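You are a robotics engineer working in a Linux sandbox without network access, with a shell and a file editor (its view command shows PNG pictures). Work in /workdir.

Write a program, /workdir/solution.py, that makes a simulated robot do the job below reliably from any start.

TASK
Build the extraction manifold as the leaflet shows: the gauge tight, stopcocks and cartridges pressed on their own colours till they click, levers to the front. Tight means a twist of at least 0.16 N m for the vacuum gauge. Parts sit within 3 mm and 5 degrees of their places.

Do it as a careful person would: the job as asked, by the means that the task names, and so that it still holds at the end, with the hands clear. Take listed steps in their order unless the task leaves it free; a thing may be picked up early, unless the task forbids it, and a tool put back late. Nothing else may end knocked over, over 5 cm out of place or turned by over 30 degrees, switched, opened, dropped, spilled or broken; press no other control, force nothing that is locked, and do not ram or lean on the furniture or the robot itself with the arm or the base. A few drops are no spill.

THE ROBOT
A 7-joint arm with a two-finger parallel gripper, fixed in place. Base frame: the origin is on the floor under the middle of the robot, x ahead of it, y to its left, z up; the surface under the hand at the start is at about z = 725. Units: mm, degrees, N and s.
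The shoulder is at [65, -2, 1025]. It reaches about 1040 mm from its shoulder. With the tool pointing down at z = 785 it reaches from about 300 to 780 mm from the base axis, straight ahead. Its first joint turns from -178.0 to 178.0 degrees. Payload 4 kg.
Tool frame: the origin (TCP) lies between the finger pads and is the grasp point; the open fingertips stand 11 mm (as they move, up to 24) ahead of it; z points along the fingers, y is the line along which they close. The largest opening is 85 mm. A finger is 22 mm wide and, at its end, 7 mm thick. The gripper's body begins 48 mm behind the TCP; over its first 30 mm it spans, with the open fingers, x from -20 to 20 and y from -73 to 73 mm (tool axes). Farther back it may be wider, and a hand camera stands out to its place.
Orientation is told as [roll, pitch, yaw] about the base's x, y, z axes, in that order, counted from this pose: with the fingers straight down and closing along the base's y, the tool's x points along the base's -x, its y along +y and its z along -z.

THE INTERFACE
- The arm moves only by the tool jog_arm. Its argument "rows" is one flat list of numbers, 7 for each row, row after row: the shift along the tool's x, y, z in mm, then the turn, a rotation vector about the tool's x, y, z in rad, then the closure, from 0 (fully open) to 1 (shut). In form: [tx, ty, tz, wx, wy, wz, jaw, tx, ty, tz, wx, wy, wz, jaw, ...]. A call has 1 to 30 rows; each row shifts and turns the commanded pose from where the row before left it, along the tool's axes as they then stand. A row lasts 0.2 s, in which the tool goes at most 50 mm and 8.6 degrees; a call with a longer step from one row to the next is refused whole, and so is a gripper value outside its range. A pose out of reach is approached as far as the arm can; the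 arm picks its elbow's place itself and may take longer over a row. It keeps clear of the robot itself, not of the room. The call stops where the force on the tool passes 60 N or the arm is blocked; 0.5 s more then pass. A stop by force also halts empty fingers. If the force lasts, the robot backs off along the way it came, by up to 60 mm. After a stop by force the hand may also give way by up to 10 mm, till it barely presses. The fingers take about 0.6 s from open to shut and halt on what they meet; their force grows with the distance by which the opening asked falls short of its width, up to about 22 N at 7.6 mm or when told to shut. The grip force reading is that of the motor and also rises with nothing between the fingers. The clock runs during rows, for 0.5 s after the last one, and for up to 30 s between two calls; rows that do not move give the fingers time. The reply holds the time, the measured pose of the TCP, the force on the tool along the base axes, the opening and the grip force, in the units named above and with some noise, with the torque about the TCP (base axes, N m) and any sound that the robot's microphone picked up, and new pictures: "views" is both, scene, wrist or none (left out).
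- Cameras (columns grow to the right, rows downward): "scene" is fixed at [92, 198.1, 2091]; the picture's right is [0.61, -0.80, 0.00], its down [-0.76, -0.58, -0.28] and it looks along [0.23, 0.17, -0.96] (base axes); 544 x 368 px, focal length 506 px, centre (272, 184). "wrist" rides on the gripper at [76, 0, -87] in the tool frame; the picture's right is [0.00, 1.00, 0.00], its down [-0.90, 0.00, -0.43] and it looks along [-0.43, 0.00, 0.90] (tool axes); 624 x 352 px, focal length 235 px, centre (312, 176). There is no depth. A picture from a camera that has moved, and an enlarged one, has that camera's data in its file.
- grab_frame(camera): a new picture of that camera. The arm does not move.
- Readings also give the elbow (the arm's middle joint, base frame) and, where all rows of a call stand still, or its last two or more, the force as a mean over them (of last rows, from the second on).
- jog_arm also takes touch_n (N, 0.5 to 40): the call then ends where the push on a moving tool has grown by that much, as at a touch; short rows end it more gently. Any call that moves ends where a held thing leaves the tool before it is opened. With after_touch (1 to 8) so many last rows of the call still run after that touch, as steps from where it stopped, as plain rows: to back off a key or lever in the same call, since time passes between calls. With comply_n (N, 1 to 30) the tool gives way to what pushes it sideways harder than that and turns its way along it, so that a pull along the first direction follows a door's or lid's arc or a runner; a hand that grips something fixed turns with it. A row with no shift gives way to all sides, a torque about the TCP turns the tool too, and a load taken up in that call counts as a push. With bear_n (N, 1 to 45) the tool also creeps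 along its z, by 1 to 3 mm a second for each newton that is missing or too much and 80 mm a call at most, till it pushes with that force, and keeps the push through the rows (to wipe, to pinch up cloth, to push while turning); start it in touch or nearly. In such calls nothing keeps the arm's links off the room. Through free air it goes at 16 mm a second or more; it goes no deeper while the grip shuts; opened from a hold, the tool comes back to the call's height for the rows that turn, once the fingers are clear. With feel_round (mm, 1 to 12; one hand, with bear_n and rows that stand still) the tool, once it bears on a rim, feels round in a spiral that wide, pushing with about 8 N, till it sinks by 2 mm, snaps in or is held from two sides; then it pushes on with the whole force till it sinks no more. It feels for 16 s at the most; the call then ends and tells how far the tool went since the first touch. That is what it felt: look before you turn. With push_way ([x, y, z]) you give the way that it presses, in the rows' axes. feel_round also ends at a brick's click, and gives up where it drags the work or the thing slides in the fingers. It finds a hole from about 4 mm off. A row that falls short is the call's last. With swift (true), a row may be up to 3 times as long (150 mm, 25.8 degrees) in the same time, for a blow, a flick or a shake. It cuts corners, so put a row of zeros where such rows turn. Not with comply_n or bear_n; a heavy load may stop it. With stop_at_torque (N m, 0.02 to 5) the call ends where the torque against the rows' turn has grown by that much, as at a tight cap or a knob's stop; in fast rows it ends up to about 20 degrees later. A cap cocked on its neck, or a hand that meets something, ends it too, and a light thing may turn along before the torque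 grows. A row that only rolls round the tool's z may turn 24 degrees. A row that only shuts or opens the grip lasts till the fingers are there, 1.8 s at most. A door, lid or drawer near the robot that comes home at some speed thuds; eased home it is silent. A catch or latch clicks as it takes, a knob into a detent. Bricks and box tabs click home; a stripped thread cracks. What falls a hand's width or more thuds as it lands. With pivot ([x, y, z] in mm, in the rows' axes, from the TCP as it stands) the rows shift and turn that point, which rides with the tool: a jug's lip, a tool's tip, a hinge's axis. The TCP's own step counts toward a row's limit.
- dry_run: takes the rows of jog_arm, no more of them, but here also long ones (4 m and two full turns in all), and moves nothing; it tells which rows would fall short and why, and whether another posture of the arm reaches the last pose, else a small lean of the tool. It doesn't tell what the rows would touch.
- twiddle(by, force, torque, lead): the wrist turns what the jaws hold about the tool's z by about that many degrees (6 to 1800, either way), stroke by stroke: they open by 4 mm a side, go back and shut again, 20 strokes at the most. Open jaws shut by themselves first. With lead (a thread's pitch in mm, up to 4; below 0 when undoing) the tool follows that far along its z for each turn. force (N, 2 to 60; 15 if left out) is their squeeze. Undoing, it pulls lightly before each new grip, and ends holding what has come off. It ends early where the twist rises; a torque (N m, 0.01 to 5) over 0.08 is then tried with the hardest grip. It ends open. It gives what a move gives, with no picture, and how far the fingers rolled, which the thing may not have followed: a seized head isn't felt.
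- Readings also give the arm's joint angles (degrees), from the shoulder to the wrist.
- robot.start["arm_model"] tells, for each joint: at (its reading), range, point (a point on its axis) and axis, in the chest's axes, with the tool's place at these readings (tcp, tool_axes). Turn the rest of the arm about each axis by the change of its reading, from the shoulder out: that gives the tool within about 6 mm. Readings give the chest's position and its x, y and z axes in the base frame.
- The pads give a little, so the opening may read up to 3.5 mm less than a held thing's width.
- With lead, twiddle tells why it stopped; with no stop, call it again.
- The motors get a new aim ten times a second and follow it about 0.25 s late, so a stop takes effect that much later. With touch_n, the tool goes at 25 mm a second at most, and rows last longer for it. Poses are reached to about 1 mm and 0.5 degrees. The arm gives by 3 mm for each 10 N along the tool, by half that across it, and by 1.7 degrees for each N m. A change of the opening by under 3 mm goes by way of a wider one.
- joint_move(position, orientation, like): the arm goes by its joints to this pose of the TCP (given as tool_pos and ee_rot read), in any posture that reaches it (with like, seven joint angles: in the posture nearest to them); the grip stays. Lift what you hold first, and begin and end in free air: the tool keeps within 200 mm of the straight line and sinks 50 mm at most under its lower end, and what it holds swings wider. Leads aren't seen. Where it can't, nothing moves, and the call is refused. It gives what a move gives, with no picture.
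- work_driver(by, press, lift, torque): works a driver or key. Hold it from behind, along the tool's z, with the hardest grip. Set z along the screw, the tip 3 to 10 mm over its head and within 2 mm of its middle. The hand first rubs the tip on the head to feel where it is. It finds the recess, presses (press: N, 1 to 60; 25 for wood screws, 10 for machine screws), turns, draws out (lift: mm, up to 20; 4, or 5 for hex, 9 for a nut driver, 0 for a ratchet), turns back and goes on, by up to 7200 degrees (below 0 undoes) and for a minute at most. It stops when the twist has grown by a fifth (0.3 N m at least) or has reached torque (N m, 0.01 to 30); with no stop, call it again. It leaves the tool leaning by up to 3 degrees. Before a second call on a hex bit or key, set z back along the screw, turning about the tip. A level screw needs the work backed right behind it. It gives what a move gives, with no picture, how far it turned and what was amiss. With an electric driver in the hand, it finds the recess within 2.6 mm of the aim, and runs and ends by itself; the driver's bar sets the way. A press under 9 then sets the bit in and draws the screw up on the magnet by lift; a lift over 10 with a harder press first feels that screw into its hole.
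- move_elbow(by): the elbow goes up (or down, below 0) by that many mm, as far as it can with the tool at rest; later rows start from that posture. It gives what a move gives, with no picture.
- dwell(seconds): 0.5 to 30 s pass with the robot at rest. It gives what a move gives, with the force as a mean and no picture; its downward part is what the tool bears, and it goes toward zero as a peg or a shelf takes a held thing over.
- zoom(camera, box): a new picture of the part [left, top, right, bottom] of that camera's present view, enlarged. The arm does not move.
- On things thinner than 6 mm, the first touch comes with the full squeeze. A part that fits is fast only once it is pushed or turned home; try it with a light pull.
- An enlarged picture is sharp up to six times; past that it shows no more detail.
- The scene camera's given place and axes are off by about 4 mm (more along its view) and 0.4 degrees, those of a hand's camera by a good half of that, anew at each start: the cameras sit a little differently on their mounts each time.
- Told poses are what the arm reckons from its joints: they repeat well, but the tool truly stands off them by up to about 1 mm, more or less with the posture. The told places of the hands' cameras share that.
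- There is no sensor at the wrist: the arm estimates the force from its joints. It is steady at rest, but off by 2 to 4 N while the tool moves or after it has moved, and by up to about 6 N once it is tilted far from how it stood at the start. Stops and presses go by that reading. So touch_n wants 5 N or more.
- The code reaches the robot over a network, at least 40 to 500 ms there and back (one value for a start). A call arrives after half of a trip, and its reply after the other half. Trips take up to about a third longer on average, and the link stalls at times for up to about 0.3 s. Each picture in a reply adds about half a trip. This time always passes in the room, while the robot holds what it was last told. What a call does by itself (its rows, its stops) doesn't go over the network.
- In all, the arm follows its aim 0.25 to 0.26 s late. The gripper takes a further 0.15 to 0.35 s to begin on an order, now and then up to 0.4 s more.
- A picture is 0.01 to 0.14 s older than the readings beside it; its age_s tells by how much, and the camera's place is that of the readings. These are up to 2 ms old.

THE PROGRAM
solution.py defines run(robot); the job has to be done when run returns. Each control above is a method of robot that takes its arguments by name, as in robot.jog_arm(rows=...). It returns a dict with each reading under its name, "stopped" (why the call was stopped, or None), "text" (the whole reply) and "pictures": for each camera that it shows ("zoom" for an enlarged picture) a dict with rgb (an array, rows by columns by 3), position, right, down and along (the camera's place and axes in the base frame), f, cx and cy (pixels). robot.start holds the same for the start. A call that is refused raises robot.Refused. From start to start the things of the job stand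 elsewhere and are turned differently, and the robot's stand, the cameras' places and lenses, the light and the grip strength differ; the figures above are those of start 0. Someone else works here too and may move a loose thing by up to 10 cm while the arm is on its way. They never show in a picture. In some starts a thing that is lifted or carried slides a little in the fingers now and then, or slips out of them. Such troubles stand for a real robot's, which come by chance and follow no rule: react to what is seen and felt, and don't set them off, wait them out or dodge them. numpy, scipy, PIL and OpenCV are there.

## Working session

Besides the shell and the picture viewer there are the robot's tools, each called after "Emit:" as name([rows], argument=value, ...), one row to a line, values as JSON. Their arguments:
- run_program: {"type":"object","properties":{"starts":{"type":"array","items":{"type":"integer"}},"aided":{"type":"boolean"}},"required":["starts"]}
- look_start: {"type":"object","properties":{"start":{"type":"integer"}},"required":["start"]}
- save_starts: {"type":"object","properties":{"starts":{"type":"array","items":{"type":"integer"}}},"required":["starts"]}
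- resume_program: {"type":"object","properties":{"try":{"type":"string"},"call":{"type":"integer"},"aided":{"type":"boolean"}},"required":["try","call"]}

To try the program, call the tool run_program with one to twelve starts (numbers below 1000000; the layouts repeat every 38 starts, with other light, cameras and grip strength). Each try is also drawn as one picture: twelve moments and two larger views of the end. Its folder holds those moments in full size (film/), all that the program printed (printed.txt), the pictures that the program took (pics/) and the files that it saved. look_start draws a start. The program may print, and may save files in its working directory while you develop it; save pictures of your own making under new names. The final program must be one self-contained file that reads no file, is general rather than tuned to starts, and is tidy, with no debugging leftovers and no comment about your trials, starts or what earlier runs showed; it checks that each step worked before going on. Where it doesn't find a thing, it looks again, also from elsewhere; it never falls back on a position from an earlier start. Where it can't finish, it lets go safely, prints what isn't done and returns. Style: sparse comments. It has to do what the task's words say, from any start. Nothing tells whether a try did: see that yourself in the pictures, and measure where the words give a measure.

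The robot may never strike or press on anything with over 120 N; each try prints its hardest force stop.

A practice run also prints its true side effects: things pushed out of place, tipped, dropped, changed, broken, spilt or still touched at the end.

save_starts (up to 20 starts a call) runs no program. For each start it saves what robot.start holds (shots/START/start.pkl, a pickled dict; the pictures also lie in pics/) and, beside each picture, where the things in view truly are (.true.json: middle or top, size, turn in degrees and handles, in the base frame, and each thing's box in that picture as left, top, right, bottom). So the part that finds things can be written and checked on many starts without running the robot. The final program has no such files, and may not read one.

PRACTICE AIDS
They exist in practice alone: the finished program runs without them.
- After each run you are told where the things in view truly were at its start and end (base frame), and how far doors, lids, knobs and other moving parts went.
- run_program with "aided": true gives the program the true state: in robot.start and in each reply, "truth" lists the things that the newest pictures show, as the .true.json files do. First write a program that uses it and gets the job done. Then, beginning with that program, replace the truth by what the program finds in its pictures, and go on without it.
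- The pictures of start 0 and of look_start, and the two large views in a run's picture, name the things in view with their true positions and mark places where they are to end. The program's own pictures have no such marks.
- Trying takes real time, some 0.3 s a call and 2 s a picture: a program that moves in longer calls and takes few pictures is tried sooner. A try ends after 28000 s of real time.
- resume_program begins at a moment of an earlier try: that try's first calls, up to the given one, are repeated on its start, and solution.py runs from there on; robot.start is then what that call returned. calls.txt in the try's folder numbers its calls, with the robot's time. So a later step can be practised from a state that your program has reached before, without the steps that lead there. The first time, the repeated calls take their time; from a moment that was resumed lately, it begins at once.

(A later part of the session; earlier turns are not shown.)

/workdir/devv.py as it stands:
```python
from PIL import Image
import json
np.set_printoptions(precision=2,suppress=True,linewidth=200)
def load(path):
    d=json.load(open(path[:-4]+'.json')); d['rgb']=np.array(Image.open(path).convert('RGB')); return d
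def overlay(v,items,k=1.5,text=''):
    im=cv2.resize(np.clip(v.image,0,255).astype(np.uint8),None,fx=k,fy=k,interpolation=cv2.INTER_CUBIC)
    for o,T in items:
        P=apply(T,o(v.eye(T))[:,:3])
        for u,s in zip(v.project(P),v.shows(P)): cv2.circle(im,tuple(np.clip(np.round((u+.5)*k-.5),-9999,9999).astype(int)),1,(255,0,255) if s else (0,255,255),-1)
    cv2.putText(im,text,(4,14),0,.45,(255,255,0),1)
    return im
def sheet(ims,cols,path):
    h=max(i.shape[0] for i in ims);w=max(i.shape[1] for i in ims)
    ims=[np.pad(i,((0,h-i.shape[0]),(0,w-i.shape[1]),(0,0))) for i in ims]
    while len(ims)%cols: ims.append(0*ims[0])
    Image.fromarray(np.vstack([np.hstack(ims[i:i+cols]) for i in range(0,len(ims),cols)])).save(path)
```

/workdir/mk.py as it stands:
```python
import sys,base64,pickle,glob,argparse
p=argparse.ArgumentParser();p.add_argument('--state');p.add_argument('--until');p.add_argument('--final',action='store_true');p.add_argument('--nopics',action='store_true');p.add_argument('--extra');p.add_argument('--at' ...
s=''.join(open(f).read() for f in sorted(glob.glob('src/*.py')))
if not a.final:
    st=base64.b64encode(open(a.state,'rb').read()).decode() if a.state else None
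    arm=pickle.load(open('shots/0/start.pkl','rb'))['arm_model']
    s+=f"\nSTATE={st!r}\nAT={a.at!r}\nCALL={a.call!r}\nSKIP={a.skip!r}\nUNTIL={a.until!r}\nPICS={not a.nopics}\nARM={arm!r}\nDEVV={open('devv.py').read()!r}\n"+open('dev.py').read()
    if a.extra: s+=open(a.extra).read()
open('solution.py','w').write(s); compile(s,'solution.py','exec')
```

Emit:
run_program(starts=[0,1,2,5,8,11,19], aided=true)

```text
start 0: the program ran to its end; ended at 519 s after 287 calls; force stops 0; side effects: spe cock red is still touched; picture: runs/015_start0/film.png
truly, at the start (base frame, mm): vacuum tank middle [474.0, 372.0, 771.0], turned 52.0 degrees; grey tube rack middle [146.0, 539.0, 760.0], turned -37.0 degrees; collection tube middle [203.0, 745.0, 763.0], turned -38.0 degrees; collection tube middle [235.0, 719.0, 763.0], turned -38.0 degrees; collection tube middle [268.0, 692.0, 763.0], turned -38.0 degrees; collection tube middle [301.0, 666.0, 763.0], turned -38.0 degrees; manifold lid middle [427.0, 583.0, 739.0], turned -5.0 degrees; red stopcock middle [548.0, 126.0, 762.0], turned -25.0 degrees; red cartridge middle [549.0, 194.0, 763.0], turned -40.0 degrees; yellow stopcock middle [482.0, 182.0, 762.0], turned -60.0 degrees; yellow cartridge middle [613.0, 140.0, 763.0], turned -40.0 degrees; green stopcock middle [581.0, 98.0, 762.0], turned -10.0 degrees; green cartridge middle [517.0, 221.0, 763.0], turned -40.0 degrees; blue stopcock middle [514.0, 154.0, 762.0], turned -50.0 degrees; blue cartridge middle [581.0, 167.0, 763.0], turned -40.0 degrees; vacuum gauge middle [600.0, 222.0, 760.0], turned -40.0 degrees
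truly, at the end (base frame, mm): vacuum tank middle [475.0, 372.0, 771.0], turned 52.0 degrees; grey tube rack middle [453.0, 347.0, 773.0], turned -128.0 degrees; manifold lid middle [455.0, 347.0, 826.0], turned 52.0 degrees; red stopcock middle [332.0, 334.0, 1035.0], turned 68.0 degrees; red cartridge middle [549.0, 194.0, 763.0], turned -40.0 degrees; yellow stopcock middle [482.0, 182.0, 762.0], turned -60.0 degrees; yellow cartridge middle [613.0, 140.0, 763.0], turned -40.0 degrees; green stopcock middle [582.0, 98.0, 762.0], turned -10.0 degrees; green cartridge middle [517.0, 221.0, 763.0], turned -40.0 degrees; blue stopcock middle [515.0, 154.0, 762.0], turned -50.0 degrees; blue cartridge middle [581.0, 167.0, 763.0], turned -40.0 degrees; vacuum gauge middle [544.0, 462.0, 774.0], turned 63.0 degrees; white fittings stand middle [568.0, 183.0, 739.0], turned -40.0 degrees
red stopcock: not found: tank
red stopcock: not found: tank
red stopcock: not found: tank
Not done: red stopcock, yellow stopcock, green stopcock, blue stopcock, red cartridge, yellow cartridge, green cartridge, blue cartridge

start 1: the program ran to its end; ended at 440 s after 246 calls; force stops 0; side effects: none; picture: runs/015_start1/film.png
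truly, at the start (base frame, mm): vacuum tank middle [318.0, 547.0, 771.0], turned 134.0 degrees; grey tube rack middle [197.0, 361.0, 760.0], turned 147.0 degrees; collection tube middle [77.0, 624.0, 763.0], turned -48.0 degrees; collection tube middle [106.0, 593.0, 763.0], turned -48.0 degrees; collection tube middle [134.0, 562.0, 763.0], turned -48.0 degrees; collection tube middle [162.0, 531.0, 763.0], turned -48.0 degrees; manifold lid middle [193.0, 777.0, 739.0], turned 64.0 degrees; red stopcock middle [494.0, 120.0, 762.0], turned -22.0 degrees; red cartridge middle [491.0, 188.0, 763.0], turned -37.0 degrees; yellow stopcock middle [425.0, 172.0, 762.0], turned -57.0 degrees; yellow cartridge middle [558.0, 138.0, 763.0], turned -37.0 degrees; green stopcock middle [529.0, 95.0, 762.0], turned -7.0 degrees; green cartridge middle [458.0, 213.0, 763.0], turned -37.0 degrees; blue stopcock middle [459.0, 146.0, 762.0], turned -47.0 degrees; blue cartridge middle [525.0, 163.0, 763.0], turned -37.0 degrees; vacuum gauge middle [541.0, 219.0, 760.0], turned -37.0 degrees
truly, at the end (base frame, mm): vacuum tank middle [318.0, 547.0, 771.0], turned 134.0 degrees; grey tube rack middle [342.0, 523.0, 773.0], turned 134.0 degrees; manifold lid middle [342.0, 523.0, 826.0], turned 134.0 degrees; red stopcock middle [286.0, 390.0, 730.0], turned -109.0 degrees; red cartridge middle [491.0, 188.0, 763.0], turned -37.0 degrees; yellow stopcock middle [425.0, 172.0, 762.0], turned -57.0 degrees; yellow cartridge middle [558.0, 138.0, 763.0], turned -37.0 degrees; green stopcock middle [529.0, 95.0, 762.0], turned -7.0 degrees; green cartridge middle [458.0, 213.0, 763.0], turned -37.0 degrees; blue stopcock middle [459.0, 147.0, 762.0], turned -47.0 degrees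; blue cartridge middle [525.0, 163.0, 763.0], turned -37.0 degrees; vacuum gauge middle [240.0, 628.0, 774.0], turned 94.0 degrees; white fittings stand middle [510.0, 179.0, 739.0], turned -37.0 degrees
red stopcock: it slipped out of the fingers
red stopcock: it isn't in its place
red stopcock: it isn't in its place
Not done: red stopcock, yellow stopcock, green stopcock, blue stopcock, red cartridge, yellow cartridge, green cartridge, blue cartridge

start 2: the program ran to its end; ended at 439 s after 275 calls; force stops 0; side effects: spe cock red is still touched; picture: runs/015_start2/film.png
truly, at the start (base frame, mm): vacuum tank middle [348.0, 455.0, 771.0], turned 124.0 degrees; grey tube rack middle [29.0, 613.0, 760.0], turned -43.0 degrees; collection tube middle [104.0, 668.0, 763.0], turned -42.0 degrees; collection tube middle [135.0, 640.0, 763.0], turned -42.0 degrees; collection tube middle [166.0, 611.0, 763.0], turned -42.0 degrees; collection tube middle [198.0, 583.0, 763.0], turned -42.0 degrees; manifold lid middle [195.0, 793.0, 739.0], turned -116.0 degrees; red stopcock middle [506.0, 211.0, 762.0], turned -18.0 degrees; red cartridge middle [498.0, 279.0, 763.0], turned -33.0 degrees; yellow stopcock middle [433.0, 259.0, 762.0], turned -53.0 degrees; yellow cartridge middle [569.0, 233.0, 763.0], turned -33.0 degrees; green stopcock middle [542.0, 188.0, 762.0], turned -3.0 degrees; green cartridge middle [463.0, 302.0, 763.0], turned -33.0 degrees; blue stopcock middle [469.0, 235.0, 762.0], turned -43.0 degrees; blue cartridge middle [533.0, 256.0, 763.0], turned -33.0 degrees; vacuum gauge middle [545.0, 313.0, 760.0], turned -33.0 degrees
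truly, at the end (base frame, mm): vacuum tank middle [348.0, 455.0, 771.0], turned 124.0 degrees; grey tube rack middle [367.0, 429.0, 773.0], turned -56.0 degrees; manifold lid middle [367.0, 428.0, 826.0], turned 124.0 degrees; red stopcock middle [232.0, 394.0, 1032.0], turned 66.0 degrees; red cartridge middle [498.0, 279.0, 763.0], turned -33.0 degrees; yellow stopcock middle [433.0, 259.0, 762.0], turned -53.0 degrees; yellow cartridge middle [569.0, 233.0, 763.0], turned -33.0 degrees; green stopcock middle [542.0, 188.0, 762.0], turned -3.0 degrees; green cartridge middle [463.0, 302.0, 763.0], turned -33.0 degrees; blue stopcock middle [469.0, 235.0, 762.0], turned -43.0 degrees; blue cartridge middle [533.0, 256.0, 763.0], turned -33.0 degrees; vacuum gauge middle [284.0, 548.0, 774.0], turned 88.0 degrees; white tube stand middle [151.0, 626.0, 738.0], turned -42.0 degrees; white fittings stand middle [518.0, 271.0, 739.0], turned -33.0 degrees
red stopcock: not found: tank
red stopcock: not found: tank
red stopcock: not found: tank
Not done: red stopcock, yellow stopcock, green stopcock, blue stopcock, red cartridge, yellow cartridge, green cartridge, blue cartridge

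start 5: the program ran to its end; ended at 38 s after 31 calls; force stops 0; side effects: none; picture: runs/015_start5/film.png
truly, at the start (base frame, mm): vacuum tank middle [368.0, 447.0, 771.0], turned -21.0 degrees; grey tube rack middle [17.0, 647.0, 760.0], turned -65.0 degrees; collection tube middle [104.0, 706.0, 763.0], turned -47.0 degrees; collection tube middle [132.0, 676.0, 763.0], turned -47.0 degrees; collection tube middle [161.0, 645.0, 763.0], turned -47.0 degrees; collection tube middle [190.0, 614.0, 763.0], turned -47.0 degrees; manifold lid middle [257.0, 704.0, 739.0], turned -31.0 degrees; red stopcock middle [663.0, 246.0, 762.0], turned -9.0 degrees; red cartridge middle [645.0, 312.0, 763.0], turned -24.0 degrees; yellow stopcock middle [583.0, 281.0, 762.0], turned -44.0 degrees; yellow cartridge middle [721.0, 278.0, 763.0], turned -24.0 degrees; green stopcock middle [703.0, 229.0, 762.0], turned 6.0 degrees; green cartridge middle [606.0, 328.0, 763.0], turned -24.0 degrees; blue stopcock middle [623.0, 264.0, 762.0], turned -34.0 degrees; blue cartridge middle [683.0, 295.0, 763.0], turned -24.0 degrees; vacuum gauge middle [686.0, 352.0, 760.0], turned -24.0 degrees
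truly, at the end (base frame, mm): vacuum tank middle [368.0, 447.0, 771.0], turned -21.0 degrees; grey tube rack middle [17.0, 647.0, 760.0], turned -65.0 degrees; collection tube middle [104.0, 706.0, 763.0], turned -47.0 degrees; collection tube middle [132.0, 676.0, 763.0], turned -47.0 degrees; collection tube middle [161.0, 645.0, 763.0], turned -47.0 degrees; collection tube middle [190.0, 614.0, 763.0], turned -47.0 degrees; manifold lid middle [257.0, 704.0, 739.0], turned -31.0 degrees; red stopcock middle [663.0, 246.0, 762.0], turned -9.0 degrees; red cartridge middle [645.0, 312.0, 763.0], turned -24.0 degrees; yellow stopcock middle [583.0, 281.0, 762.0], turned -44.0 degrees; yellow cartridge middle [721.0, 278.0, 763.0], turned -24.0 degrees; green stopcock middle [703.0, 229.0, 762.0], turned 6.0 degrees; green cartridge middle [606.0, 328.0, 763.0], turned -24.0 degrees; blue stopcock middle [623.0, 264.0, 762.0], turned -34.0 degrees; blue cartridge middle [683.0, 295.0, 763.0], turned -24.0 degrees; vacuum gauge middle [686.0, 352.0, 760.0], turned -24.0 degrees
gauge: it isn't in its place
gauge: it isn't in its place
gauge: it isn't in its place
Not done: gauge, tightening the gauge, rack, tube 1, tube 2, tube 3, tube 4, lid, red stopcock, yellow stopcock, green stopcock, blue stopcock, red cartridge, yellow cartridge, green cartridge, blue cartridge

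start 8: the program ran to its end; ended at 498 s after 306 calls; force stops 0; side effects: spe cock red is still touched; picture: runs/015_start8/film.png
truly, at the start (base frame, mm): vacuum tank middle [443.0, 480.0, 771.0], turned 42.0 degrees; grey tube rack middle [57.0, 698.0, 760.0], turned 146.0 degrees; collection tube middle [231.0, 615.0, 763.0], turned -38.0 degrees; collection tube middle [264.0, 589.0, 763.0], turned -38.0 degrees; collection tube middle [297.0, 563.0, 763.0], turned -38.0 degrees; collection tube middle [330.0, 537.0, 763.0], turned -38.0 degrees; manifold lid middle [271.0, 800.0, 739.0], turned -11.0 degrees; red stopcock middle [490.0, 140.0, 762.0], turned -32.0 degrees; red cartridge middle [500.0, 207.0, 763.0], turned -47.0 degrees; yellow stopcock middle [432.0, 204.0, 762.0], turned -67.0 degrees; yellow cartridge middle [557.0, 146.0, 763.0], turned -47.0 degrees; green stopcock middle [520.0, 109.0, 762.0], turned -17.0 degrees; green cartridge middle [471.0, 238.0, 763.0], turned -47.0 degrees; blue stopcock middle [460.0, 172.0, 762.0], turned -57.0 degrees; blue cartridge middle [528.0, 177.0, 763.0], turned -47.0 degrees; vacuum gauge middle [554.0, 229.0, 760.0], turned -47.0 degrees
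truly, at the end (base frame, mm): vacuum tank middle [443.0, 479.0, 771.0], turned 42.0 degrees; manifold lid middle [419.0, 458.0, 826.0], turned 42.0 degrees; red stopcock middle [314.0, 345.0, 1041.0], turned 8.0 degrees; red cartridge middle [500.0, 207.0, 763.0], turned -47.0 degrees; yellow stopcock middle [432.0, 204.0, 762.0], turned -67.0 degrees; yellow cartridge middle [557.0, 146.0, 763.0], turned -47.0 degrees; green stopcock middle [520.0, 109.0, 762.0], turned -17.0 degrees; green cartridge middle [471.0, 238.0, 763.0], turned -47.0 degrees; blue stopcock middle [460.0, 172.0, 762.0], turned -57.0 degrees; blue cartridge middle [528.0, 177.0, 763.0], turned -47.0 degrees; vacuum gauge middle [527.0, 555.0, 774.0], turned 0.0 degrees; white tube stand middle [280.0, 576.0, 738.0], turned -38.0 degrees; white fittings stand middle [517.0, 195.0, 739.0], turned -47.0 degrees
red stopcock: not found: tank
red stopcock: not found: tank
red stopcock: not found: tank
Not done: red stopcock, yellow stopcock, green stopcock, blue stopcock, red cartridge, yellow cartridge, green cartridge, blue cartridge

start 11: the program ran to its end; ended at 653 s after 313 calls; force stops 0; side effects: spe cock red is still touched; picture: runs/015_start11/film.png
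truly, at the start (base frame, mm): vacuum tank middle [639.0, 161.0, 771.0], turned -9.0 degrees; grey tube rack middle [832.0, 239.0, 760.0], turned -92.0 degrees; collection tube middle [552.0, 457.0, 763.0], turned -88.0 degrees; collection tube middle [553.0, 415.0, 763.0], turned -88.0 degrees; collection tube middle [554.0, 373.0, 763.0], turned -88.0 degrees; collection tube middle [556.0, 331.0, 763.0], turned -88.0 degrees; manifold lid middle [762.0, 503.0, 739.0], turned -53.0 degrees; red stopcock middle [588.0, -230.0, 762.0], turned -58.0 degrees; red cartridge middle [626.0, -173.0, 763.0], turned -73.0 degrees; yellow stopcock middle [564.0, -146.0, 762.0], turned -93.0 degrees; yellow cartridge middle [650.0, -254.0, 763.0], turned -73.0 degrees; green stopcock middle [601.0, -271.0, 762.0], turned -43.0 degrees; green cartridge middle [614.0, -133.0, 763.0], turned -73.0 degrees; blue stopcock middle [576.0, -187.0, 762.0], turned -83.0 degrees; blue cartridge middle [638.0, -213.0, 763.0], turned -73.0 degrees; vacuum gauge middle [684.0, -178.0, 760.0], turned -73.0 degrees
truly, at the end (base frame, mm): vacuum tank middle [639.0, 161.0, 771.0], turned -9.0 degrees; manifold lid middle [607.0, 166.0, 826.0], turned -9.0 degrees; red stopcock middle [468.0, 125.0, 1036.0], turned -31.0 degrees; red cartridge middle [626.0, -173.0, 763.0], turned -73.0 degrees; yellow stopcock middle [564.0, -146.0, 762.0], turned -93.0 degrees; yellow cartridge middle [650.0, -254.0, 763.0], turned -73.0 degrees; green stopcock middle [601.0, -271.0, 762.0], turned -43.0 degrees; green cartridge middle [614.0, -133.0, 763.0], turned -73.0 degrees; blue stopcock middle [576.0, -187.0, 762.0], turned -83.0 degrees; blue cartridge middle [638.0, -213.0, 763.0], turned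 -73.0 degrees; vacuum gauge middle [751.0, 143.0, 774.0], turned 32.0 degrees; white tube stand middle [554.0, 394.0, 738.0], turned -88.0 degrees
red stopcock: not found: tank
red stopcock: not found: tank
red stopcock: not found: tank
Not done: red stopcock, yellow stopcock, green stopcock, blue stopcock, red cartridge, yellow cartridge, green cartridge, blue cartridge

start 19: the program ran to its end; ended at 559 s after 313 calls; force stops 0; side effects: spe cock red is still touched; picture: runs/015_start19/film.png
truly, at the start (base frame, mm): vacuum tank middle [349.0, 537.0, 771.0], turned 175.0 degrees; grey tube rack middle [28.0, 636.0, 760.0], turned -41.0 degrees; collection tube middle [61.0, 763.0, 763.0], turned -51.0 degrees; collection tube middle [88.0, 730.0, 763.0], turned -51.0 degrees; collection tube middle [114.0, 697.0, 763.0], turned -51.0 degrees; collection tube middle [140.0, 665.0, 763.0], turned -51.0 degrees; manifold lid middle [179.0, 859.0, 739.0], turned 0.0 degrees; red stopcock middle [555.0, 223.0, 762.0], turned -37.0 degrees; red cartridge middle [569.0, 290.0, 763.0], turned -52.0 degrees; yellow stopcock middle [501.0, 292.0, 762.0], turned -72.0 degrees; yellow cartridge middle [621.0, 224.0, 763.0], turned -52.0 degrees; green stopcock middle [581.0, 190.0, 762.0], turned -22.0 degrees; green cartridge middle [544.0, 323.0, 763.0], turned -52.0 degrees; blue stopcock middle [527.0, 258.0, 762.0], turned -62.0 degrees; blue cartridge middle [595.0, 257.0, 763.0], turned -52.0 degrees; vacuum gauge middle [625.0, 307.0, 760.0], turned -52.0 degrees
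truly, at the end (base frame, mm): vacuum tank middle [349.0, 537.0, 771.0], turned 175.0 degrees; grey tube rack middle [382.0, 535.0, 773.0], turned -5.0 degrees; collection tube middle [446.0, 530.0, 775.0], turned -140.0 degrees; collection tube middle [404.0, 534.0, 775.0], turned 25.0 degrees; collection tube middle [361.0, 538.0, 775.0], turned -80.0 degrees; collection tube middle [319.0, 541.0, 775.0], turned -65.0 degrees; manifold lid middle [381.0, 534.0, 826.0], turned 175.0 degrees; red stopcock middle [257.0, 384.0, 1033.0], turned -137.0 degrees; red cartridge middle [569.0, 290.0, 763.0], turned -52.0 degrees; yellow stopcock middle [501.0, 292.0, 762.0], turned -72.0 degrees; yellow cartridge middle [621.0, 224.0, 763.0], turned -52.0 degrees; green stopcock middle [581.0, 190.0, 762.0], turned -22.0 degrees; green cartridge middle [544.0, 323.0, 763.0], turned -52.0 degrees; blue stopcock middle [527.0, 258.0, 762.0], turned -62.0 degrees; blue cartridge middle [595.0, 257.0, 763.0], turned -52.0 degrees; vacuum gauge middle [236.0, 547.0, 774.0], turned 92.0 degrees
red stopcock: not found: tank
red stopcock: not found: tank
red stopcock: not found: tank
Not done: red stopcock, yellow stopcock, green stopcock, blue stopcock, red cartridge, yellow cartridge, green cartridge, blue cartridge
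```

```bash
cd /workdir && ls && wc -l src/*.py dev.py mk.py && cat src/c_job.py
```

```text
base.py
dev.py
devv.py
ed.py
fm.py
geo.py
lg.sh
mk.py
mont.py
pics
pr.sh
runs
shots
solution.py
src
start0
tmp
  437 src/a_vision.py
  226 src/b_arm.py
  611 src/c_job.py
   89 dev.py
    9 mk.py
 1372 total


# ---------------------------------------------------------------- the things

class Thing:
    def __init__(self, name, outline, *boxes):
        self.name, self.outline, self.boxes = name, outline, boxes
        self.height = max(high[2] for _, high in boxes)
        self.corners = np.array([corner for box in boxes for corner in itertools.product(*zip(*box))], float)

    def gripped(self, width, bite, gap):
        """`width` is what the fingers close on, `bite` how far down they reach, `gap` their play when open."""
        self.width, self.bite, self.gap = width, bite, gap
        return self

    def grasp(self, heading, lean=0.0, shift=0.0):
        """The tool's pose in the thing's frame."""
        s, c = abs(np.sin(np.radians(lean))), np.cos(np.radians(lean))
        depth = (self.bite / 2 - 11 * s) / c
        return hand((0, 0, self.height - self.bite / 2), heading, lean) @ pose(shift, 0, depth - fingertip(self.width))


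def box(a, b, height):
    return (-a, -b, 0), (a, b, height)


TANK = Thing("tank", tank_outline, box(99, 44, 93), ((98, -44, 0), (166, 44, 42)))
TRAY = Thing("fittings stand", tray_outline, ((-84, -66, 0), (84, 74, 28)))
STAND = Thing("tube stand", stand_outline, box(84, 22, 26))
RACK = Thing("rack", rack_outline, box(89, 33, 8), box(86, 15, 37), box(8, 5, 71)).gripped(16, 22, 14)
LID = Thing("lid", lid_outline, box(98, 42, 14), box(84, 13, 28)).gripped(26, 11.5, 14)
GAUGE = Thing("gauge", gauge_outline, box(19, 19, 32)).gripped(40, 11, 12)
TUBES = [Thing(f"tube {i + 1}", tube_outline, box(7.5, 7.5, 66)).gripped(16, 18, 11) for i in range(4)]
STOPCOCKS = {c: Thing(f"{c} stopcock", stopcock_outline(c), box(6.5, 6.5, 34), ((-3, -16, 11), (3, 0, 31)))
             .gripped(13, 19, 11) for c in PORTS}
CARTRIDGES = {c: Thing(f"{c} cartridge", cartridge_outline(c), box(7, 7, 66), ((-9, -9, 66), (9, 9, 70)))
              .gripped(19, 18, 10) for c in PORTS}

LARGE = (TANK, TRAY, RACK, STAND, LID)
REVERSED = {RACK: pose(yaw=180), STAND: pose(yaw=180), TRAY: pose(0, 8, 0, 180)}
UPRIGHT = (3, 3, 0, 0, 0, 0)
SLIDING = (5, 1, 5, 0, 8, 0)
LEANS = (0, 4, 8, 12, 16, 20, 25, 30, 35)

GAUGE_SLOT = pose(0, 54, 19)
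GAUGE_HOME = pose(146, 0, 33.2)
THREAD_TURN, THREAD_LENGTH = 1080, 3.8
RACK_HOME = pose(0, 0, 13)
LID_HOME = pose(0, 0, 87)


class OutOfReach(Trouble):
    """No grasp can be reached."""


def standing(thing):
    """The slack for fitting a large thing. Only the tank and the lid have edges crisp enough to tell their height."""
    return 8, 8, 1.5 * (thing in (TANK, LID)), 0, 0, 3


def distance_to(points, low, high):
    return np.linalg.norm(np.maximum(0, np.maximum(np.subtract(low, points), np.subtract(points, high))), axis=-1)


# ---------------------------------------------------------------- finding and handling

class Handler:
    """Keeps track of where things are, and moves them."""

    def __init__(self, robot):
        self.arm = Arm(robot)
        self.eyes = Eyes(robot, self.arm)
        self.places = {}
        self.part = self.held = self.goal = self.first_hold = None

    def where(self, thing):
        if thing is None:
            return np.eye(4)
        holder, place = self.places[thing]
        return self.where(holder) @ place

    def note(self, thing, holder, T):
        self.places[thing] = holder, inv(self.where(holder)) @ T

    # -- finding things

    def recognise(self, thing, view, near=None, radius=150.0):
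        """A large thing's pose in a picture, or None."""
        outline = thing.outline
        if near is not None:
            found = search(view, outline, near[2, 3], near[:2, 3] - radius, near[:2, 3] + radius, 2.5, count=2)
            fits = [fit(view, outline, T, standing(thing), (5, 3, 2, 1.2, 0.8)) for T in found]
        else:
            corners = view.on_plane(view.size * [[0, 0], [1, 0], [0, 1], [1, 1]], BENCH)[:, :2]
            low, high = (np.clip(c, self.arm.shoulder[:2] - 980, self.arm.shoulder[:2] + 980)
                         for c in (corners.min(0), corners.max(0)))
            T = search(view, outline, BENCH, low, high, count=1)[0]
            view = self.eyes.look("scene", apply(T, thing.corners), 20)
            fits = [fit(view, outline, T, (8, 8, 8, 0, 0, 3), (5, 3, 2.5))]
        T, share = max(fits, key=lambda f: f[1])
        if share < 0.45:
            return None
        if thing is TRAY and GAUGE not in self.places:
            return max((T, T @ REVERSED[TRAY]), key=lambda T: fit(view, gauge_outline, T @ GAUGE_SLOT, UPRIGHT)[1])
        if thing in REVERSED and thing in self.places and T[:2, 0] @ self.where(thing)[:2, 0] < 0:
            return T @ REVERSED[thing]
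        return T

    def survey(self, things):
        """Finds things with the fixed camera, and takes the arm out of its way where need be."""
        scene = self.eyes.whole["scene"]
        middle = bearing(scene.on_plane(scene.centre, BENCH) - self.arm.shoulder)
        missing = list(things)
        for swing in (None, -55, 40, -85, 0):
            if swing is not None:
                place = apply(pose(*self.arm.shoulder[:2], 0, middle + swing), (430, 0, BENCH + 320))
                self.travel(hand(place, middle + swing + np.clip(self.arm.joints[6], -120, 120)))
            view = self.eyes.look("scene")
            for thing in list(missing):
                T = self.recognise(thing, view)
                if T is not None:
                    self.note(thing, None, pose(*T[:2, 3], BENCH, yaw_of(T)))
                    missing.remove(thing)
            if not missing:
                return
        raise Trouble("not found: " + ", ".join(thing.name for thing in missing))

    def look(self, thing=None, T=None, margin=6.0):
        """A picture from the hand, enlarged round a thing."""
        points = thing and apply(self.where(thing) if T is None else T, thing.corners)
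        view = self.eyes.look("wrist", points, margin)
        for other in self.places:
            if other is not thing and (other not in LARGE or other is self.part):
                T = self.arm.now @ self.held if other is self.part else self.where(other)
                view.blinds += [(T, *box) for box in other.boxes]
        return view

    def sight(self, thing):
        """Measures a large thing from where the hand is. Tells whether it was about where it was thought to be."""
        holder, before = self.places[thing][0], self.where(thing)
        view = self.look(thing, margin=12)
        T, share = fit(view, thing.outline, before, standing(thing))
        if share < 0.6:
            T = self.recognise(thing, view, before, 20)
        if T is None:
            T = self.recognise(thing, self.look(), before)
        if T is None:
            self.survey([holder or thing])
            return False
        self.note(thing, holder, T)
        moved = difference(before, T)
        return np.hypot(*moved[:2]) < 25 and abs(moved[5]) < 8

    def overlook(self, T, heading, height):
        """Goes where the hand's camera has a good view of a place."""
        self.travel(self.arm.reachable(hand(apply(T, (0, 0, height)), heading)))

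    # -- moving about

    def obstacles(self, but=None):
        return [(self.where(thing), *box) for thing in self.places for box in thing.boxes
                if thing not in (self.part, but)]

    def effort(self, tool, opening, obstacles):
        """How bad a pose is for the arm's reach and for the hand's room."""
        strain = self.arm.strain(tool)
        if strain == np.inf:
            return strain
        side = opening / 2 + 19
        balls = np.array([(85, 0, -97, 29), (50, 0, -110, 25), (60, 25, -150, 28), (60, -25, -150, 28),
                          (0, 0, -130, 48), (0, 0, -190, 48), (0, 20, -85, 38), (0, -20, -85, 38),
                          (0, 52, -62, 20), (0, -52, -62, 20), (0, side, -34, 16), (0, -side, -34, 16)])
        room = min((distance_to(apply(inv(T) @ tool, balls[:, :3]), low, high) - balls[:, 3]).min()
                   for T, low, high in obstacles)
        return np.inf if room < -2 else strain + max(0.0, 12 - room) / 2

    def travel(self, tool):
        top = max([BENCH + 93] + [T[2, 3] + high[2] for T, _, high in self.obstacles()])
        hang = 30.0
        if self.part:
            hang = max(hang, np.linalg.norm(self.held[:3, 3]) + (20 if self.part in LARGE else 4))
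        self.arm.travel(tool, top + hang + 18)

    def choose(self, part, lift, target, options):
        """The easiest of several (grasp, place on the target, rise over that place, cost)."""
        obstacles, opening = self.obstacles(part), part.width + part.gap
        start, end = self.where(part), self.where(target)
        best, lowest, known = None, np.inf, {}

        def effort(tool, rise):
            key = (np.round(tool, 2) + 0).tobytes()
            if key not in known:
                known[key] = self.effort(tool, opening, obstacles) + self.arm.strain(raised(tool, rise))
            return known[key]

        for grasp, place, rise, cost in sorted(options, key=lambda option: option[3]):
            if cost >= lowest:
                break
            cost += effort(start @ grasp, lift)
            if cost < lowest:
                cost += effort(end @ place @ grasp, rise)
                cost += abs(self.arm.wind(end @ place @ grasp) - self.arm.wind(start @ grasp)) / 90
            if cost < lowest:
                best, lowest = (grasp, place), cost
        if best is None:
            raise OutOfReach("it is out of reach")
        return best

    # -- picking

    def showing(self, part):
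        """The outline of what stands out of a part's holder."""
        holder, place = self.places[part]
        return above(part.outline, holder.height - 1 - place[2, 3]) if holder in (TRAY, STAND) else part.outline

    def pick(self, part, lift, target, options):
        """Takes up a part, with a grasp that also suits one of its places on the target."""
        if self.part is part:
            return
        arm = self.arm
        arm.jaw = 1 - (part.width + part.gap) / 85
        for _ in range(4):
            grasp, place = self.choose(part, lift, target, options)
            self.travel(arm.reachable(raised(self.where(part) @ grasp, part.bite + 30), 3))
            if self.sight(part if part in LARGE else self.places[part][0]) and arm.spare(self.where(part) @ grasp) > 0:
                break
        else:
            raise Trouble("it doesn't stay in one place")
        start, shown = self.where(part), self.showing(part)
        if part not in LARGE:
            view = self.look(part)
            start, share = fit(view, shown, start, (2, 2, 0, 0, 0, 0), (2.5, 1.5, 0.8))
            if share < 0.35:
                raise Trouble("it isn't in its place")
            if part in STOPCOCKS.values():
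                start = find_lever(view, start, 12)
        tool = start @ grasp
        arm.go(raised(tool, part.bite + 6), 15, 0)
        arm.align(raised(tool, part.bite + 3), (0, 0, 20), 0.7, 2)
        if not arm.go(tool, 3, touch_n=9):
            raise Trouble("the fingers met something")
        arm.grip(0)
        start = arm.now @ pose(y=-apply(inv(arm.now) @ start, (0, 0, part.height))[1]) @ inv(arm.now) @ start
        view = self.look(part, start)
        seen, share = fit(view, shown, start, (2, 2, 0, 0, 0, 2 * (part in LARGE)), (2, 1.2, 0.6))
        if part in LARGE:
            start = seen
        if share < 0.3 or not part.width - 5 < arm.width < part.width + 2.5:
            raise Trouble("the fingers didn't get a proper hold")
        self.part, self.held, self.goal, arm.holding = part, inv(arm.now) @ start, (target, place), True
        outline = carried(shown, self.held)
        seen, share = fit(view, outline, arm.now, SLIDING, (1.2, 0.8, 0.5))
        self.first_hold = outline, inv(arm.now) @ seen, self.held, share
        arm.go(raised(arm.aim, lift), 8, 0)

    def check_hold(self):
        """Measures how far the part has slid in the fingers since it was taken."""
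        outline, first, held, first_share = self.first_hold
        now = self.arm.now
        view = self.eyes.look("wrist", apply(now @ self.held, self.part.corners), 8)
        seen, share = fit(view, outline, now @ self.held @ inv(held) @ first, SLIDING, (1.5, 0.8, 0.5))
        if share < 0.8 * first_share:
            slides = nudge([(x, 0, z, 0, turn, 0) for x in range(-10, 11, 2) for z in range(-8, 17, 2)
                            for turn in range(-21, 22, 3)])
            other = fit(view, outline, best_of(view, outline, now @ slides @ first, 2), SLIDING, (2, 1.2, 0.8, 0.5))
            seen, share = max((seen, share), other, key=lambda f: f[1])
        slide = inv(now) @ seen @ inv(first)
        way = difference(held, slide @ held)
        moved = np.linalg.norm(way[:3]) > 1.2 or np.linalg.norm(way[3:]) > (1 if self.part in LARGE else 2.5)
        self.held = slide @ held if moved and share > 0.8 * first_share and share > 0.6 else held

    # -- placing

    def tool_for(self, goal):
        return goal @ inv(self.held)

    def short_of(self, goal):
        return (self.arm.now @ self.held)[2, 3] - goal[2, 3]

    def bring(self, hover):
        """Carries the held part over its place, and measures where that is."""
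        target, place = self.goal
        for _ in range(4):
            self.travel(self.arm.reachable(self.tool_for(self.where(target) @ hover @ place), 3))
            if self.sight(TANK if target is RACK else target):
                return self.where(target) @ place
        raise Trouble(f"the {target.name} doesn't stay in one place")

    def lower(self, goal, depth):
        """Lowers the held part into an opening that is `depth` deep, till it touches."""
        arm, tool = self.arm, self.tool_for(goal)
        arm.go(arm.reachable(raised(tool, depth + 8), 0), 12, 0)
        arm.align(raised(tool, depth + 3), self.held[:3, 3], 0.4, 3)
        path = arm.straight(arm.aim, raised(tool, depth - 3), 1.0)
        arm.follow(path + arm.straight(path[-1], raised(tool, -3), 1.0 + depth / 25), 0, touch_n=7)

    def insert(self, goal, depth, within=3.0):
        arm = self.arm
        self.lower(goal, depth)
        if self.short_of(goal) > max(within - 1, depth - 4):
            arm.press(9, feel_round=4)
            arm.go(raised(arm.aim, -3 - max(0.0, self.short_of(goal))), 1.0 + depth / 25, 0, touch_n=7)
        if self.short_of(goal) > within:
            raise Trouble("it doesn't go down into its place")

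    def release(self, rise=30):
        arm, part = self.arm, self.part
        self.places[part], self.part = self.goal, None
        arm.grip(arm.width + part.gap)
        arm.go(arm.reachable(raised(arm.aim, part.bite + 4), 0), 8, 0)
        arm.go(arm.reachable(raised(arm.aim, rise), 3))

    def confirm(self, part, outline=None):
        """Looks whether a small part stands where it was put."""
        goal = self.where(part)
        seen, share = fit(self.look(part), outline or part.outline, goal, (3, 3, 0, 0, 0, 0), (3, 1.5, 0.8))
        if share < 0.35 or np.linalg.norm(difference(goal, seen)[:3]) > 3:
            raise Trouble("it doesn't stand where it was put")

    def back_off(self):
        """Comes up into free air after a trouble."""
        arm = self.arm
        if not arm.holding:
            self.part = None
            if arm.jaw == 1:
                arm.grip(arm.width + 12)
        self.travel(arm.reachable(raised(arm.now, max(5.0, BENCH + 220 - arm.now[2, 3]))))

    # -- things that are hard to reach

    def fetch(self, part, headings, leans, homes, rise):
        """Takes up the rack or the lid. Where one grasp doesn't do, it rests across the tank for another."""
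        options = [(part.grasp(h, lean), home, rise, lean) for h in headings for lean in leans for home in homes]
        options += [(part.grasp(h, lean), pose(0, 0, TANK.height, yaw), 20, 60 + lean + abs(yaw % 180 - 90) / 10)
                    for h in headings for lean in LEANS for yaw in range(0, 360, 15) if 30 < yaw % 180 < 150]
        for _ in range(8):
            try:
                self.pick(part, 20, TANK, options)
            except OutOfReach:
                self.pull(part, headings)
                continue
            if self.goal[1][2, 3] < TANK.height:
                return
            self.insert(self.bring_large(20), 2, 6)
            self.release()
        raise Trouble("it stays out of reach")

    def bring_large(self, rise, aside=0.0):
        goal = self.bring(pose(0, aside, 130 - self.goal[1][2, 3]))
        self.arm.go(self.arm.reachable(self.tool_for(raised(goal, rise + 10)), 0))
        self.check_hold()
        return goal

    def pull(self, part, headings):
        """Draws the rack or the lid a step nearer, with shut fingers hooked behind its ridge."""
        arm = self.arm
        for _ in range(3):
            self.overlook(self.where(part), bearing(self.where(part)[:3, 3] - arm.shoulder), 150)
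            if self.sight(part):
                break
        T = self.where(part)
        if T[:3, 1] @ (T[:3, 3] - arm.shoulder) < 0:
            T = T @ pose(yaw=180)
        (a, b, floor), (_, ridge, top) = part.boxes[0][1], part.boxes[1][1]
        obstacles, rim = self.obstacles(part), rectangle(0, 0, floor, a, b, EITHER, 15)[:, :3]
        plans = []
        for x, lean in itertools.product((-65, 65) if part is RACK else (-65, 0, 65), range(15, 56, 5)):
            behind_ridge = ridge + 7 + 10 * np.tan(np.radians(lean))
            hook = T @ hand((x, behind_ridge, top - 10), 90, lean) @ pose(11, 0, -fingertip(0))
            end = pose(*-57 * T[:3, 1]) @ hook
            shift = 50 / (1 + (x / 80) ** 2)
            after = T @ pose(0, -shift, 0, -np.degrees(shift * x / 80 ** 2))
            room = min(distance_to(apply(inv(at) @ after, rim), low, high).min() for at, low, high in obstacles)
            spare = max(arm.spare(after @ part.grasp(h, 30)) for h in headings)
            plans.append((self.effort(hook, 0, obstacles) + self.effort(end, 0, obstacles) + lean / 4
                          + 8 * max(0.0, 12 - room) - min(spare, 25), hook, end))
        cost, hook, end = min(plans, key=lambda plan: plan[0])
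        if cost == np.inf:
            raise Trouble("it is out of reach")
        arm.jaw = 0.98
        self.travel(arm.reachable(raised(hook, 25), 0))
        arm.align(raised(hook, 14), (0, 0, 20), 1.5, 1)
        if arm.go(hook, 4, 0, touch_n=10):
            arm.go(end, 5, 0, touch_n=25)
        arm.go(arm.reachable(pose(*2 * T[:2, 1], 30) @ arm.aim, 0), 10)


# ---------------------------------------------------------------- the leaflet's steps

class Job(Handler):
    turned = 0.0

    def find_things(self):
        """Finds the large things, and the seat of the hand's camera from three views of the tank."""
        self.survey(LARGE)
        views, poses = [], []
        out = bearing(self.where(TANK)[:3, 3] - self.arm.shoulder)
        for wind in np.array([115, 0, -115]) * np.sign(self.arm.joints[6] or 1):
            self.overlook(self.where(TANK) @ pose(25), out + wind, 215)
            if not self.sight(TANK):
                raise Trouble("the tank has moved")
            views.append(self.look(TANK, margin=12))
            poses.append(self.where(TANK))
        mount, tank, miss = calibrate(views, poses, tank_outline)
        if miss > 1.0:
            raise Trouble("the views of the tank don't agree")
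        self.eyes.mount = mount
        self.note(TANK, None, tank)
        self.places.update({tube: (STAND, pose(x, 0, 5)) for tube, x in zip(TUBES, ROW)})

    def read_tray(self):
        """Notes which colour stands where in the fittings stand, and where the levers point."""
        for _ in range(3):
            self.overlook(self.where(TRAY) @ pose(0, -10), yaw_of(self.where(TRAY)) + 90, 160)
            if self.sight(TRAY):
                break
        tray = self.where(TRAY)
        view = self.eyes.look("wrist", apply(tray, [(x, y, z) for x in (-75, 75) for y, z in ((-66, 54), (10, 28))]), 4)
        self.places[GAUGE] = TRAY, GAUGE_SLOT
        for parts, y, z, radius, band in ((STOPCOCKS, -48.3, 20, 6, 28), (CARTRIDGES, 0, 3, 7.5, 36)):
            slots = [tray @ pose(x, y, z) for x in ROW]
            tints = []
            for T in slots:
                ring = arc(0, 0, band, radius, EITHER, 9, np.radians(bearing(view.eye(T))), 0.7)[:, :3]
                tints.append(unit(np.median(view.colours(apply(T, ring)), axis=0)))
            order = max(itertools.permutations(PORTS), key=lambda o: sum(t @ HUES[c] for t, c in zip(tints, o)))
            for colour, T in zip(order, slots):
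                if parts is STOPCOCKS:
                    T = find_lever(view, fit(view, parts[colour].outline, T, (2, 2, 0, 0, 0, 0), (2, 1))[0], 60)
                self.note(parts[colour], TRAY, T)

    def gauge_strokes(self):
        """The hand's first heading, the span through which it can turn the gauge, and its lean."""
        home = (self.where(TANK) @ GAUGE_HOME)[:3, 3]
        out, obstacles = bearing(home - self.arm.shoulder), self.obstacles(GAUGE)
        plans = []
        for lean in LEANS:
            def free(wind):
                tool = pose(*home) @ GAUGE.grasp(out + wind, lean)
                return self.effort(tool, 50, obstacles) < np.inf and self.arm.spare(raised(tool, 15)) > 5

            runs = [list(run) for fine, run in itertools.groupby(range(-140, 141, 10), free) if fine]
            plans += [(out + run[-1], run[-1] - run[0], lean) for run in runs if len(run) > 4]
        if not plans:
            raise Trouble("the gauge's block is out of reach")
        return max(plans, key=lambda plan: min(plan[1], 120) + plan[1] / 100 - plan[2])

    def set_gauge(self):
        first, _, lean = self.gauge_strokes()
        first -= yaw_of(self.where(TANK))
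        self.pick(GAUGE, 14, TANK, [(GAUGE.grasp(h, lean), GAUGE_HOME @ pose(0, 0, THREAD_LENGTH, first - h), 15, 0)
                                    for h in range(0, 360, 15)])
        goal = self.bring(pose(z=85))
        self.check_hold()
        self.insert(goal, 4.6, 2.8)

    def tighten_gauge(self):
        arm = self.arm
        first, span, lean = self.gauge_strokes()
        home = pose(*(self.where(TANK) @ GAUGE_HOME)[:3, 3])

        def start():
            return raised(home @ GAUGE.grasp(first, lean), THREAD_LENGTH * max(0.0, 1 - self.turned / THREAD_TURN))

        def swung(tool, angle):
            return home @ pose(yaw=-angle) @ inv(home) @ tool

        def twists(angle):
            """The readings while the hand turns on in small steps."""
            readings = []
            for more in (3, 6, 9, 12):
                arm.go(swung(start(), angle + more), rest=1)
                readings.append(arm.moment[2])
            return np.array(readings)

        if not self.part:
            arm.jaw = 1 - 52 / 85
            self.travel(arm.reachable(raised(start(), 20), 3))
            arm.go(start(), 3, touch_n=9)
        while self.turned < THREAD_TURN + 600:
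            if not self.part:
                arm.align(start(), (0, 0, 20), 0.7, 2)
                arm.grip(0)
            sink = THREAD_LENGTH / THREAD_TURN * np.clip(THREAD_TURN - self.turned, 0, span)
            shares = np.linspace(0, 1, int(span / 8) + 2)
            stroke = [raised(swung(arm.aim, span * share), -1 - sink * share) for share in shares]
            free = arm.follow(stroke, 0, stop_at_torque=0.3)
            angle = span if free else np.clip((first - heading_of(arm.now) + 10) % 360 - 10, 0, span)
            self.turned += max(angle, 10)
            self.places[GAUGE], self.part = (TANK, GAUGE_HOME), None
            arm.grip(50)
            if not free or self.turned > THREAD_TURN:
                angle = max(0, angle - 26)
                arm.follow([swung(start(), angle + more) for more in (20, 13, 6, 0)])
                idle = twists(angle).mean()
                arm.grip(0)
                twist = twists(angle + 12) - idle
                arm.grip(52)
                angle += 24
                if self.turned > 0.8 * THREAD_TURN and (twist.mean() > 0.2 or twist.max() > 0.32):
                    arm.go(arm.reachable(raised(arm.aim, 15), 0), 8, 0)
                    return
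            arm.follow([swung(start(), a) for a in np.linspace(angle, 0, int(angle / 8) + 2)])
        self.turned = THREAD_TURN
        raise Trouble("it doesn't come tight")

    def fit_rack(self):
        self.fetch(RACK, (90, 270), LEANS[:3], (RACK_HOME, RACK_HOME @ pose(yaw=180)), 95)
        self.insert(self.bring_large(90), 80)
        self.release(40)
        self.sight_deck()

    def sight_deck(self):
        """Measures the rack in the tank."""
        T, share = fit(self.look(RACK), rack_deck_outline, self.where(RACK), (1, 1, 1, 0, 0, 0.5), (2, 1.2, 0.8))
        if share < 0.3 or np.linalg.norm(difference(self.where(TANK) @ RACK_HOME, T)[:3]) > 3:
            raise Trouble("the rack doesn't sit in the tank")
        self.note(RACK, TANK, T)

    def fit_tube(self, tube, x):
        options = []
        for side, lean in itertools.product((0, 180), LEANS[:7]):
            off_handle = 3.0 * np.sign(x) * (1 if side == 0 else -1) * (abs(x) < 30)
            options += [(tube.grasp(h, lean, off_handle), pose(x, 0, 3, side - h), 45, lean) for h in range(0, 360, 15)]
        self.pick(tube, 26, RACK, options)
        self.bring(pose(z=92))
        self.check_hold()
        self.sight_deck()
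        self.insert(self.where(RACK) @ self.goal[1], 34)
        self.release()
        self.confirm(tube, above(tube.outline, 40))

    def fit_lid(self):
        self.fetch(LID, (0, 180), LEANS, [LID_HOME], 20)
        # The lid would hide the tank, so it waits beside it while that is measured.
        aside = 100 * np.sign(apply(inv(self.where(TANK)), self.arm.shoulder)[1])
        self.insert(self.bring_large(16, aside), 6)
        self.release(50)
        self.sight(LID)
        if np.linalg.norm(difference(LID_HOME, self.places[LID][1])[:3]) > 3:
            raise Trouble("it doesn't sit on the tank")

    def plug(self, goal):
        """Presses the held part home till it clicks."""
        arm, part = self.arm, self.part
        clicks = arm.clicks
        self.lower(goal, 8)
        if arm.clicks == clicks:
            arm.press(15, 8)
        if arm.clicks == clicks:
            arm.press(20, feel_round=4)
        if arm.clicks == clicks:
            self.check_hold()
            if self.short_of(goal) > 2:
                raise Trouble("it doesn't click home")
        else:
            arm.press(12, 3)
        self.release()
        self.confirm(part)

    def fit_stopcock(self, colour):
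        part = STOPCOCKS[colour]
        self.pick(part, 12, LID, [(part.grasp(h, lean), pose(PORTS[colour], 0, 20), 12, abs(lean) + h / 6)
                                  for h in (90, 270) for lean in LEANS[:6] + (-4, -8, -12)])
        # Against the lid's plain rear the part shows best.
        goal = self.bring(pose(0, 55, 30))
        self.check_hold()
        view = self.eyes.look("wrist", apply(self.arm.now @ self.held, part.corners), 4)
        body = fit(view, above(part.outline, 30), self.arm.now @ self.held, (1, 1, 0, 0, 0, 0), (1, 0.5))[0]
        log('LEVER', difference(body, find_lever(view, body, 10))[5].round(1))
        self.arm.go(self.tool_for(raised(goal, 30)))
        self.sight(LID)
        self.plug(self.where(LID) @ self.goal[1])

    def fit_cartridge(self, colour):
        part = CARTRIDGES[colour]
        self.pick(part, 29, LID, [
            (part.grasp(h, lean), pose(PORTS[colour], 0, 46, side - h), 12, lean + 3 * abs(np.cos(np.radians(side))))
            for lean in LEANS[:6] for h in range(0, 360, 30) for side in range(0, 360, 30)])
        goal = self.bring(pose(z=30))
        self.check_hold()
        self.plug(goal)

    def steps(self):
        return ([("finding the things", self.find_things), ("reading the colours", self.read_tray),
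                 ("gauge", self.set_gauge), ("tightening the gauge", self.tighten_gauge), ("rack", self.fit_rack)]
                + [(tube.name, partial(self.fit_tube, tube, x)) for tube, x in zip(TUBES, ROW)]
                + [("lid", self.fit_lid)]
                + [(f"{c} stopcock", partial(self.fit_stopcock, c)) for c in PORTS]
                + [(f"{c} cartridge", partial(self.fit_cartridge, c)) for c in PORTS])

    def attempt(self, name, step):
        for _ in range(3):
            try:
                step()
                return True
            except Trouble as trouble:
                print(f"{name}: {trouble}")
                with suppress(Trouble):
                    self.back_off()
        return False


def run(robot):
    job = Job(robot)
    steps = job.steps()
    while steps and job.attempt(*steps[0]):
        steps.pop(0)
    with suppress(Trouble):
        job.back_off()
    print("Not done: " + ", ".join(name for name, _ in steps) if steps else "The manifold is built.")
```

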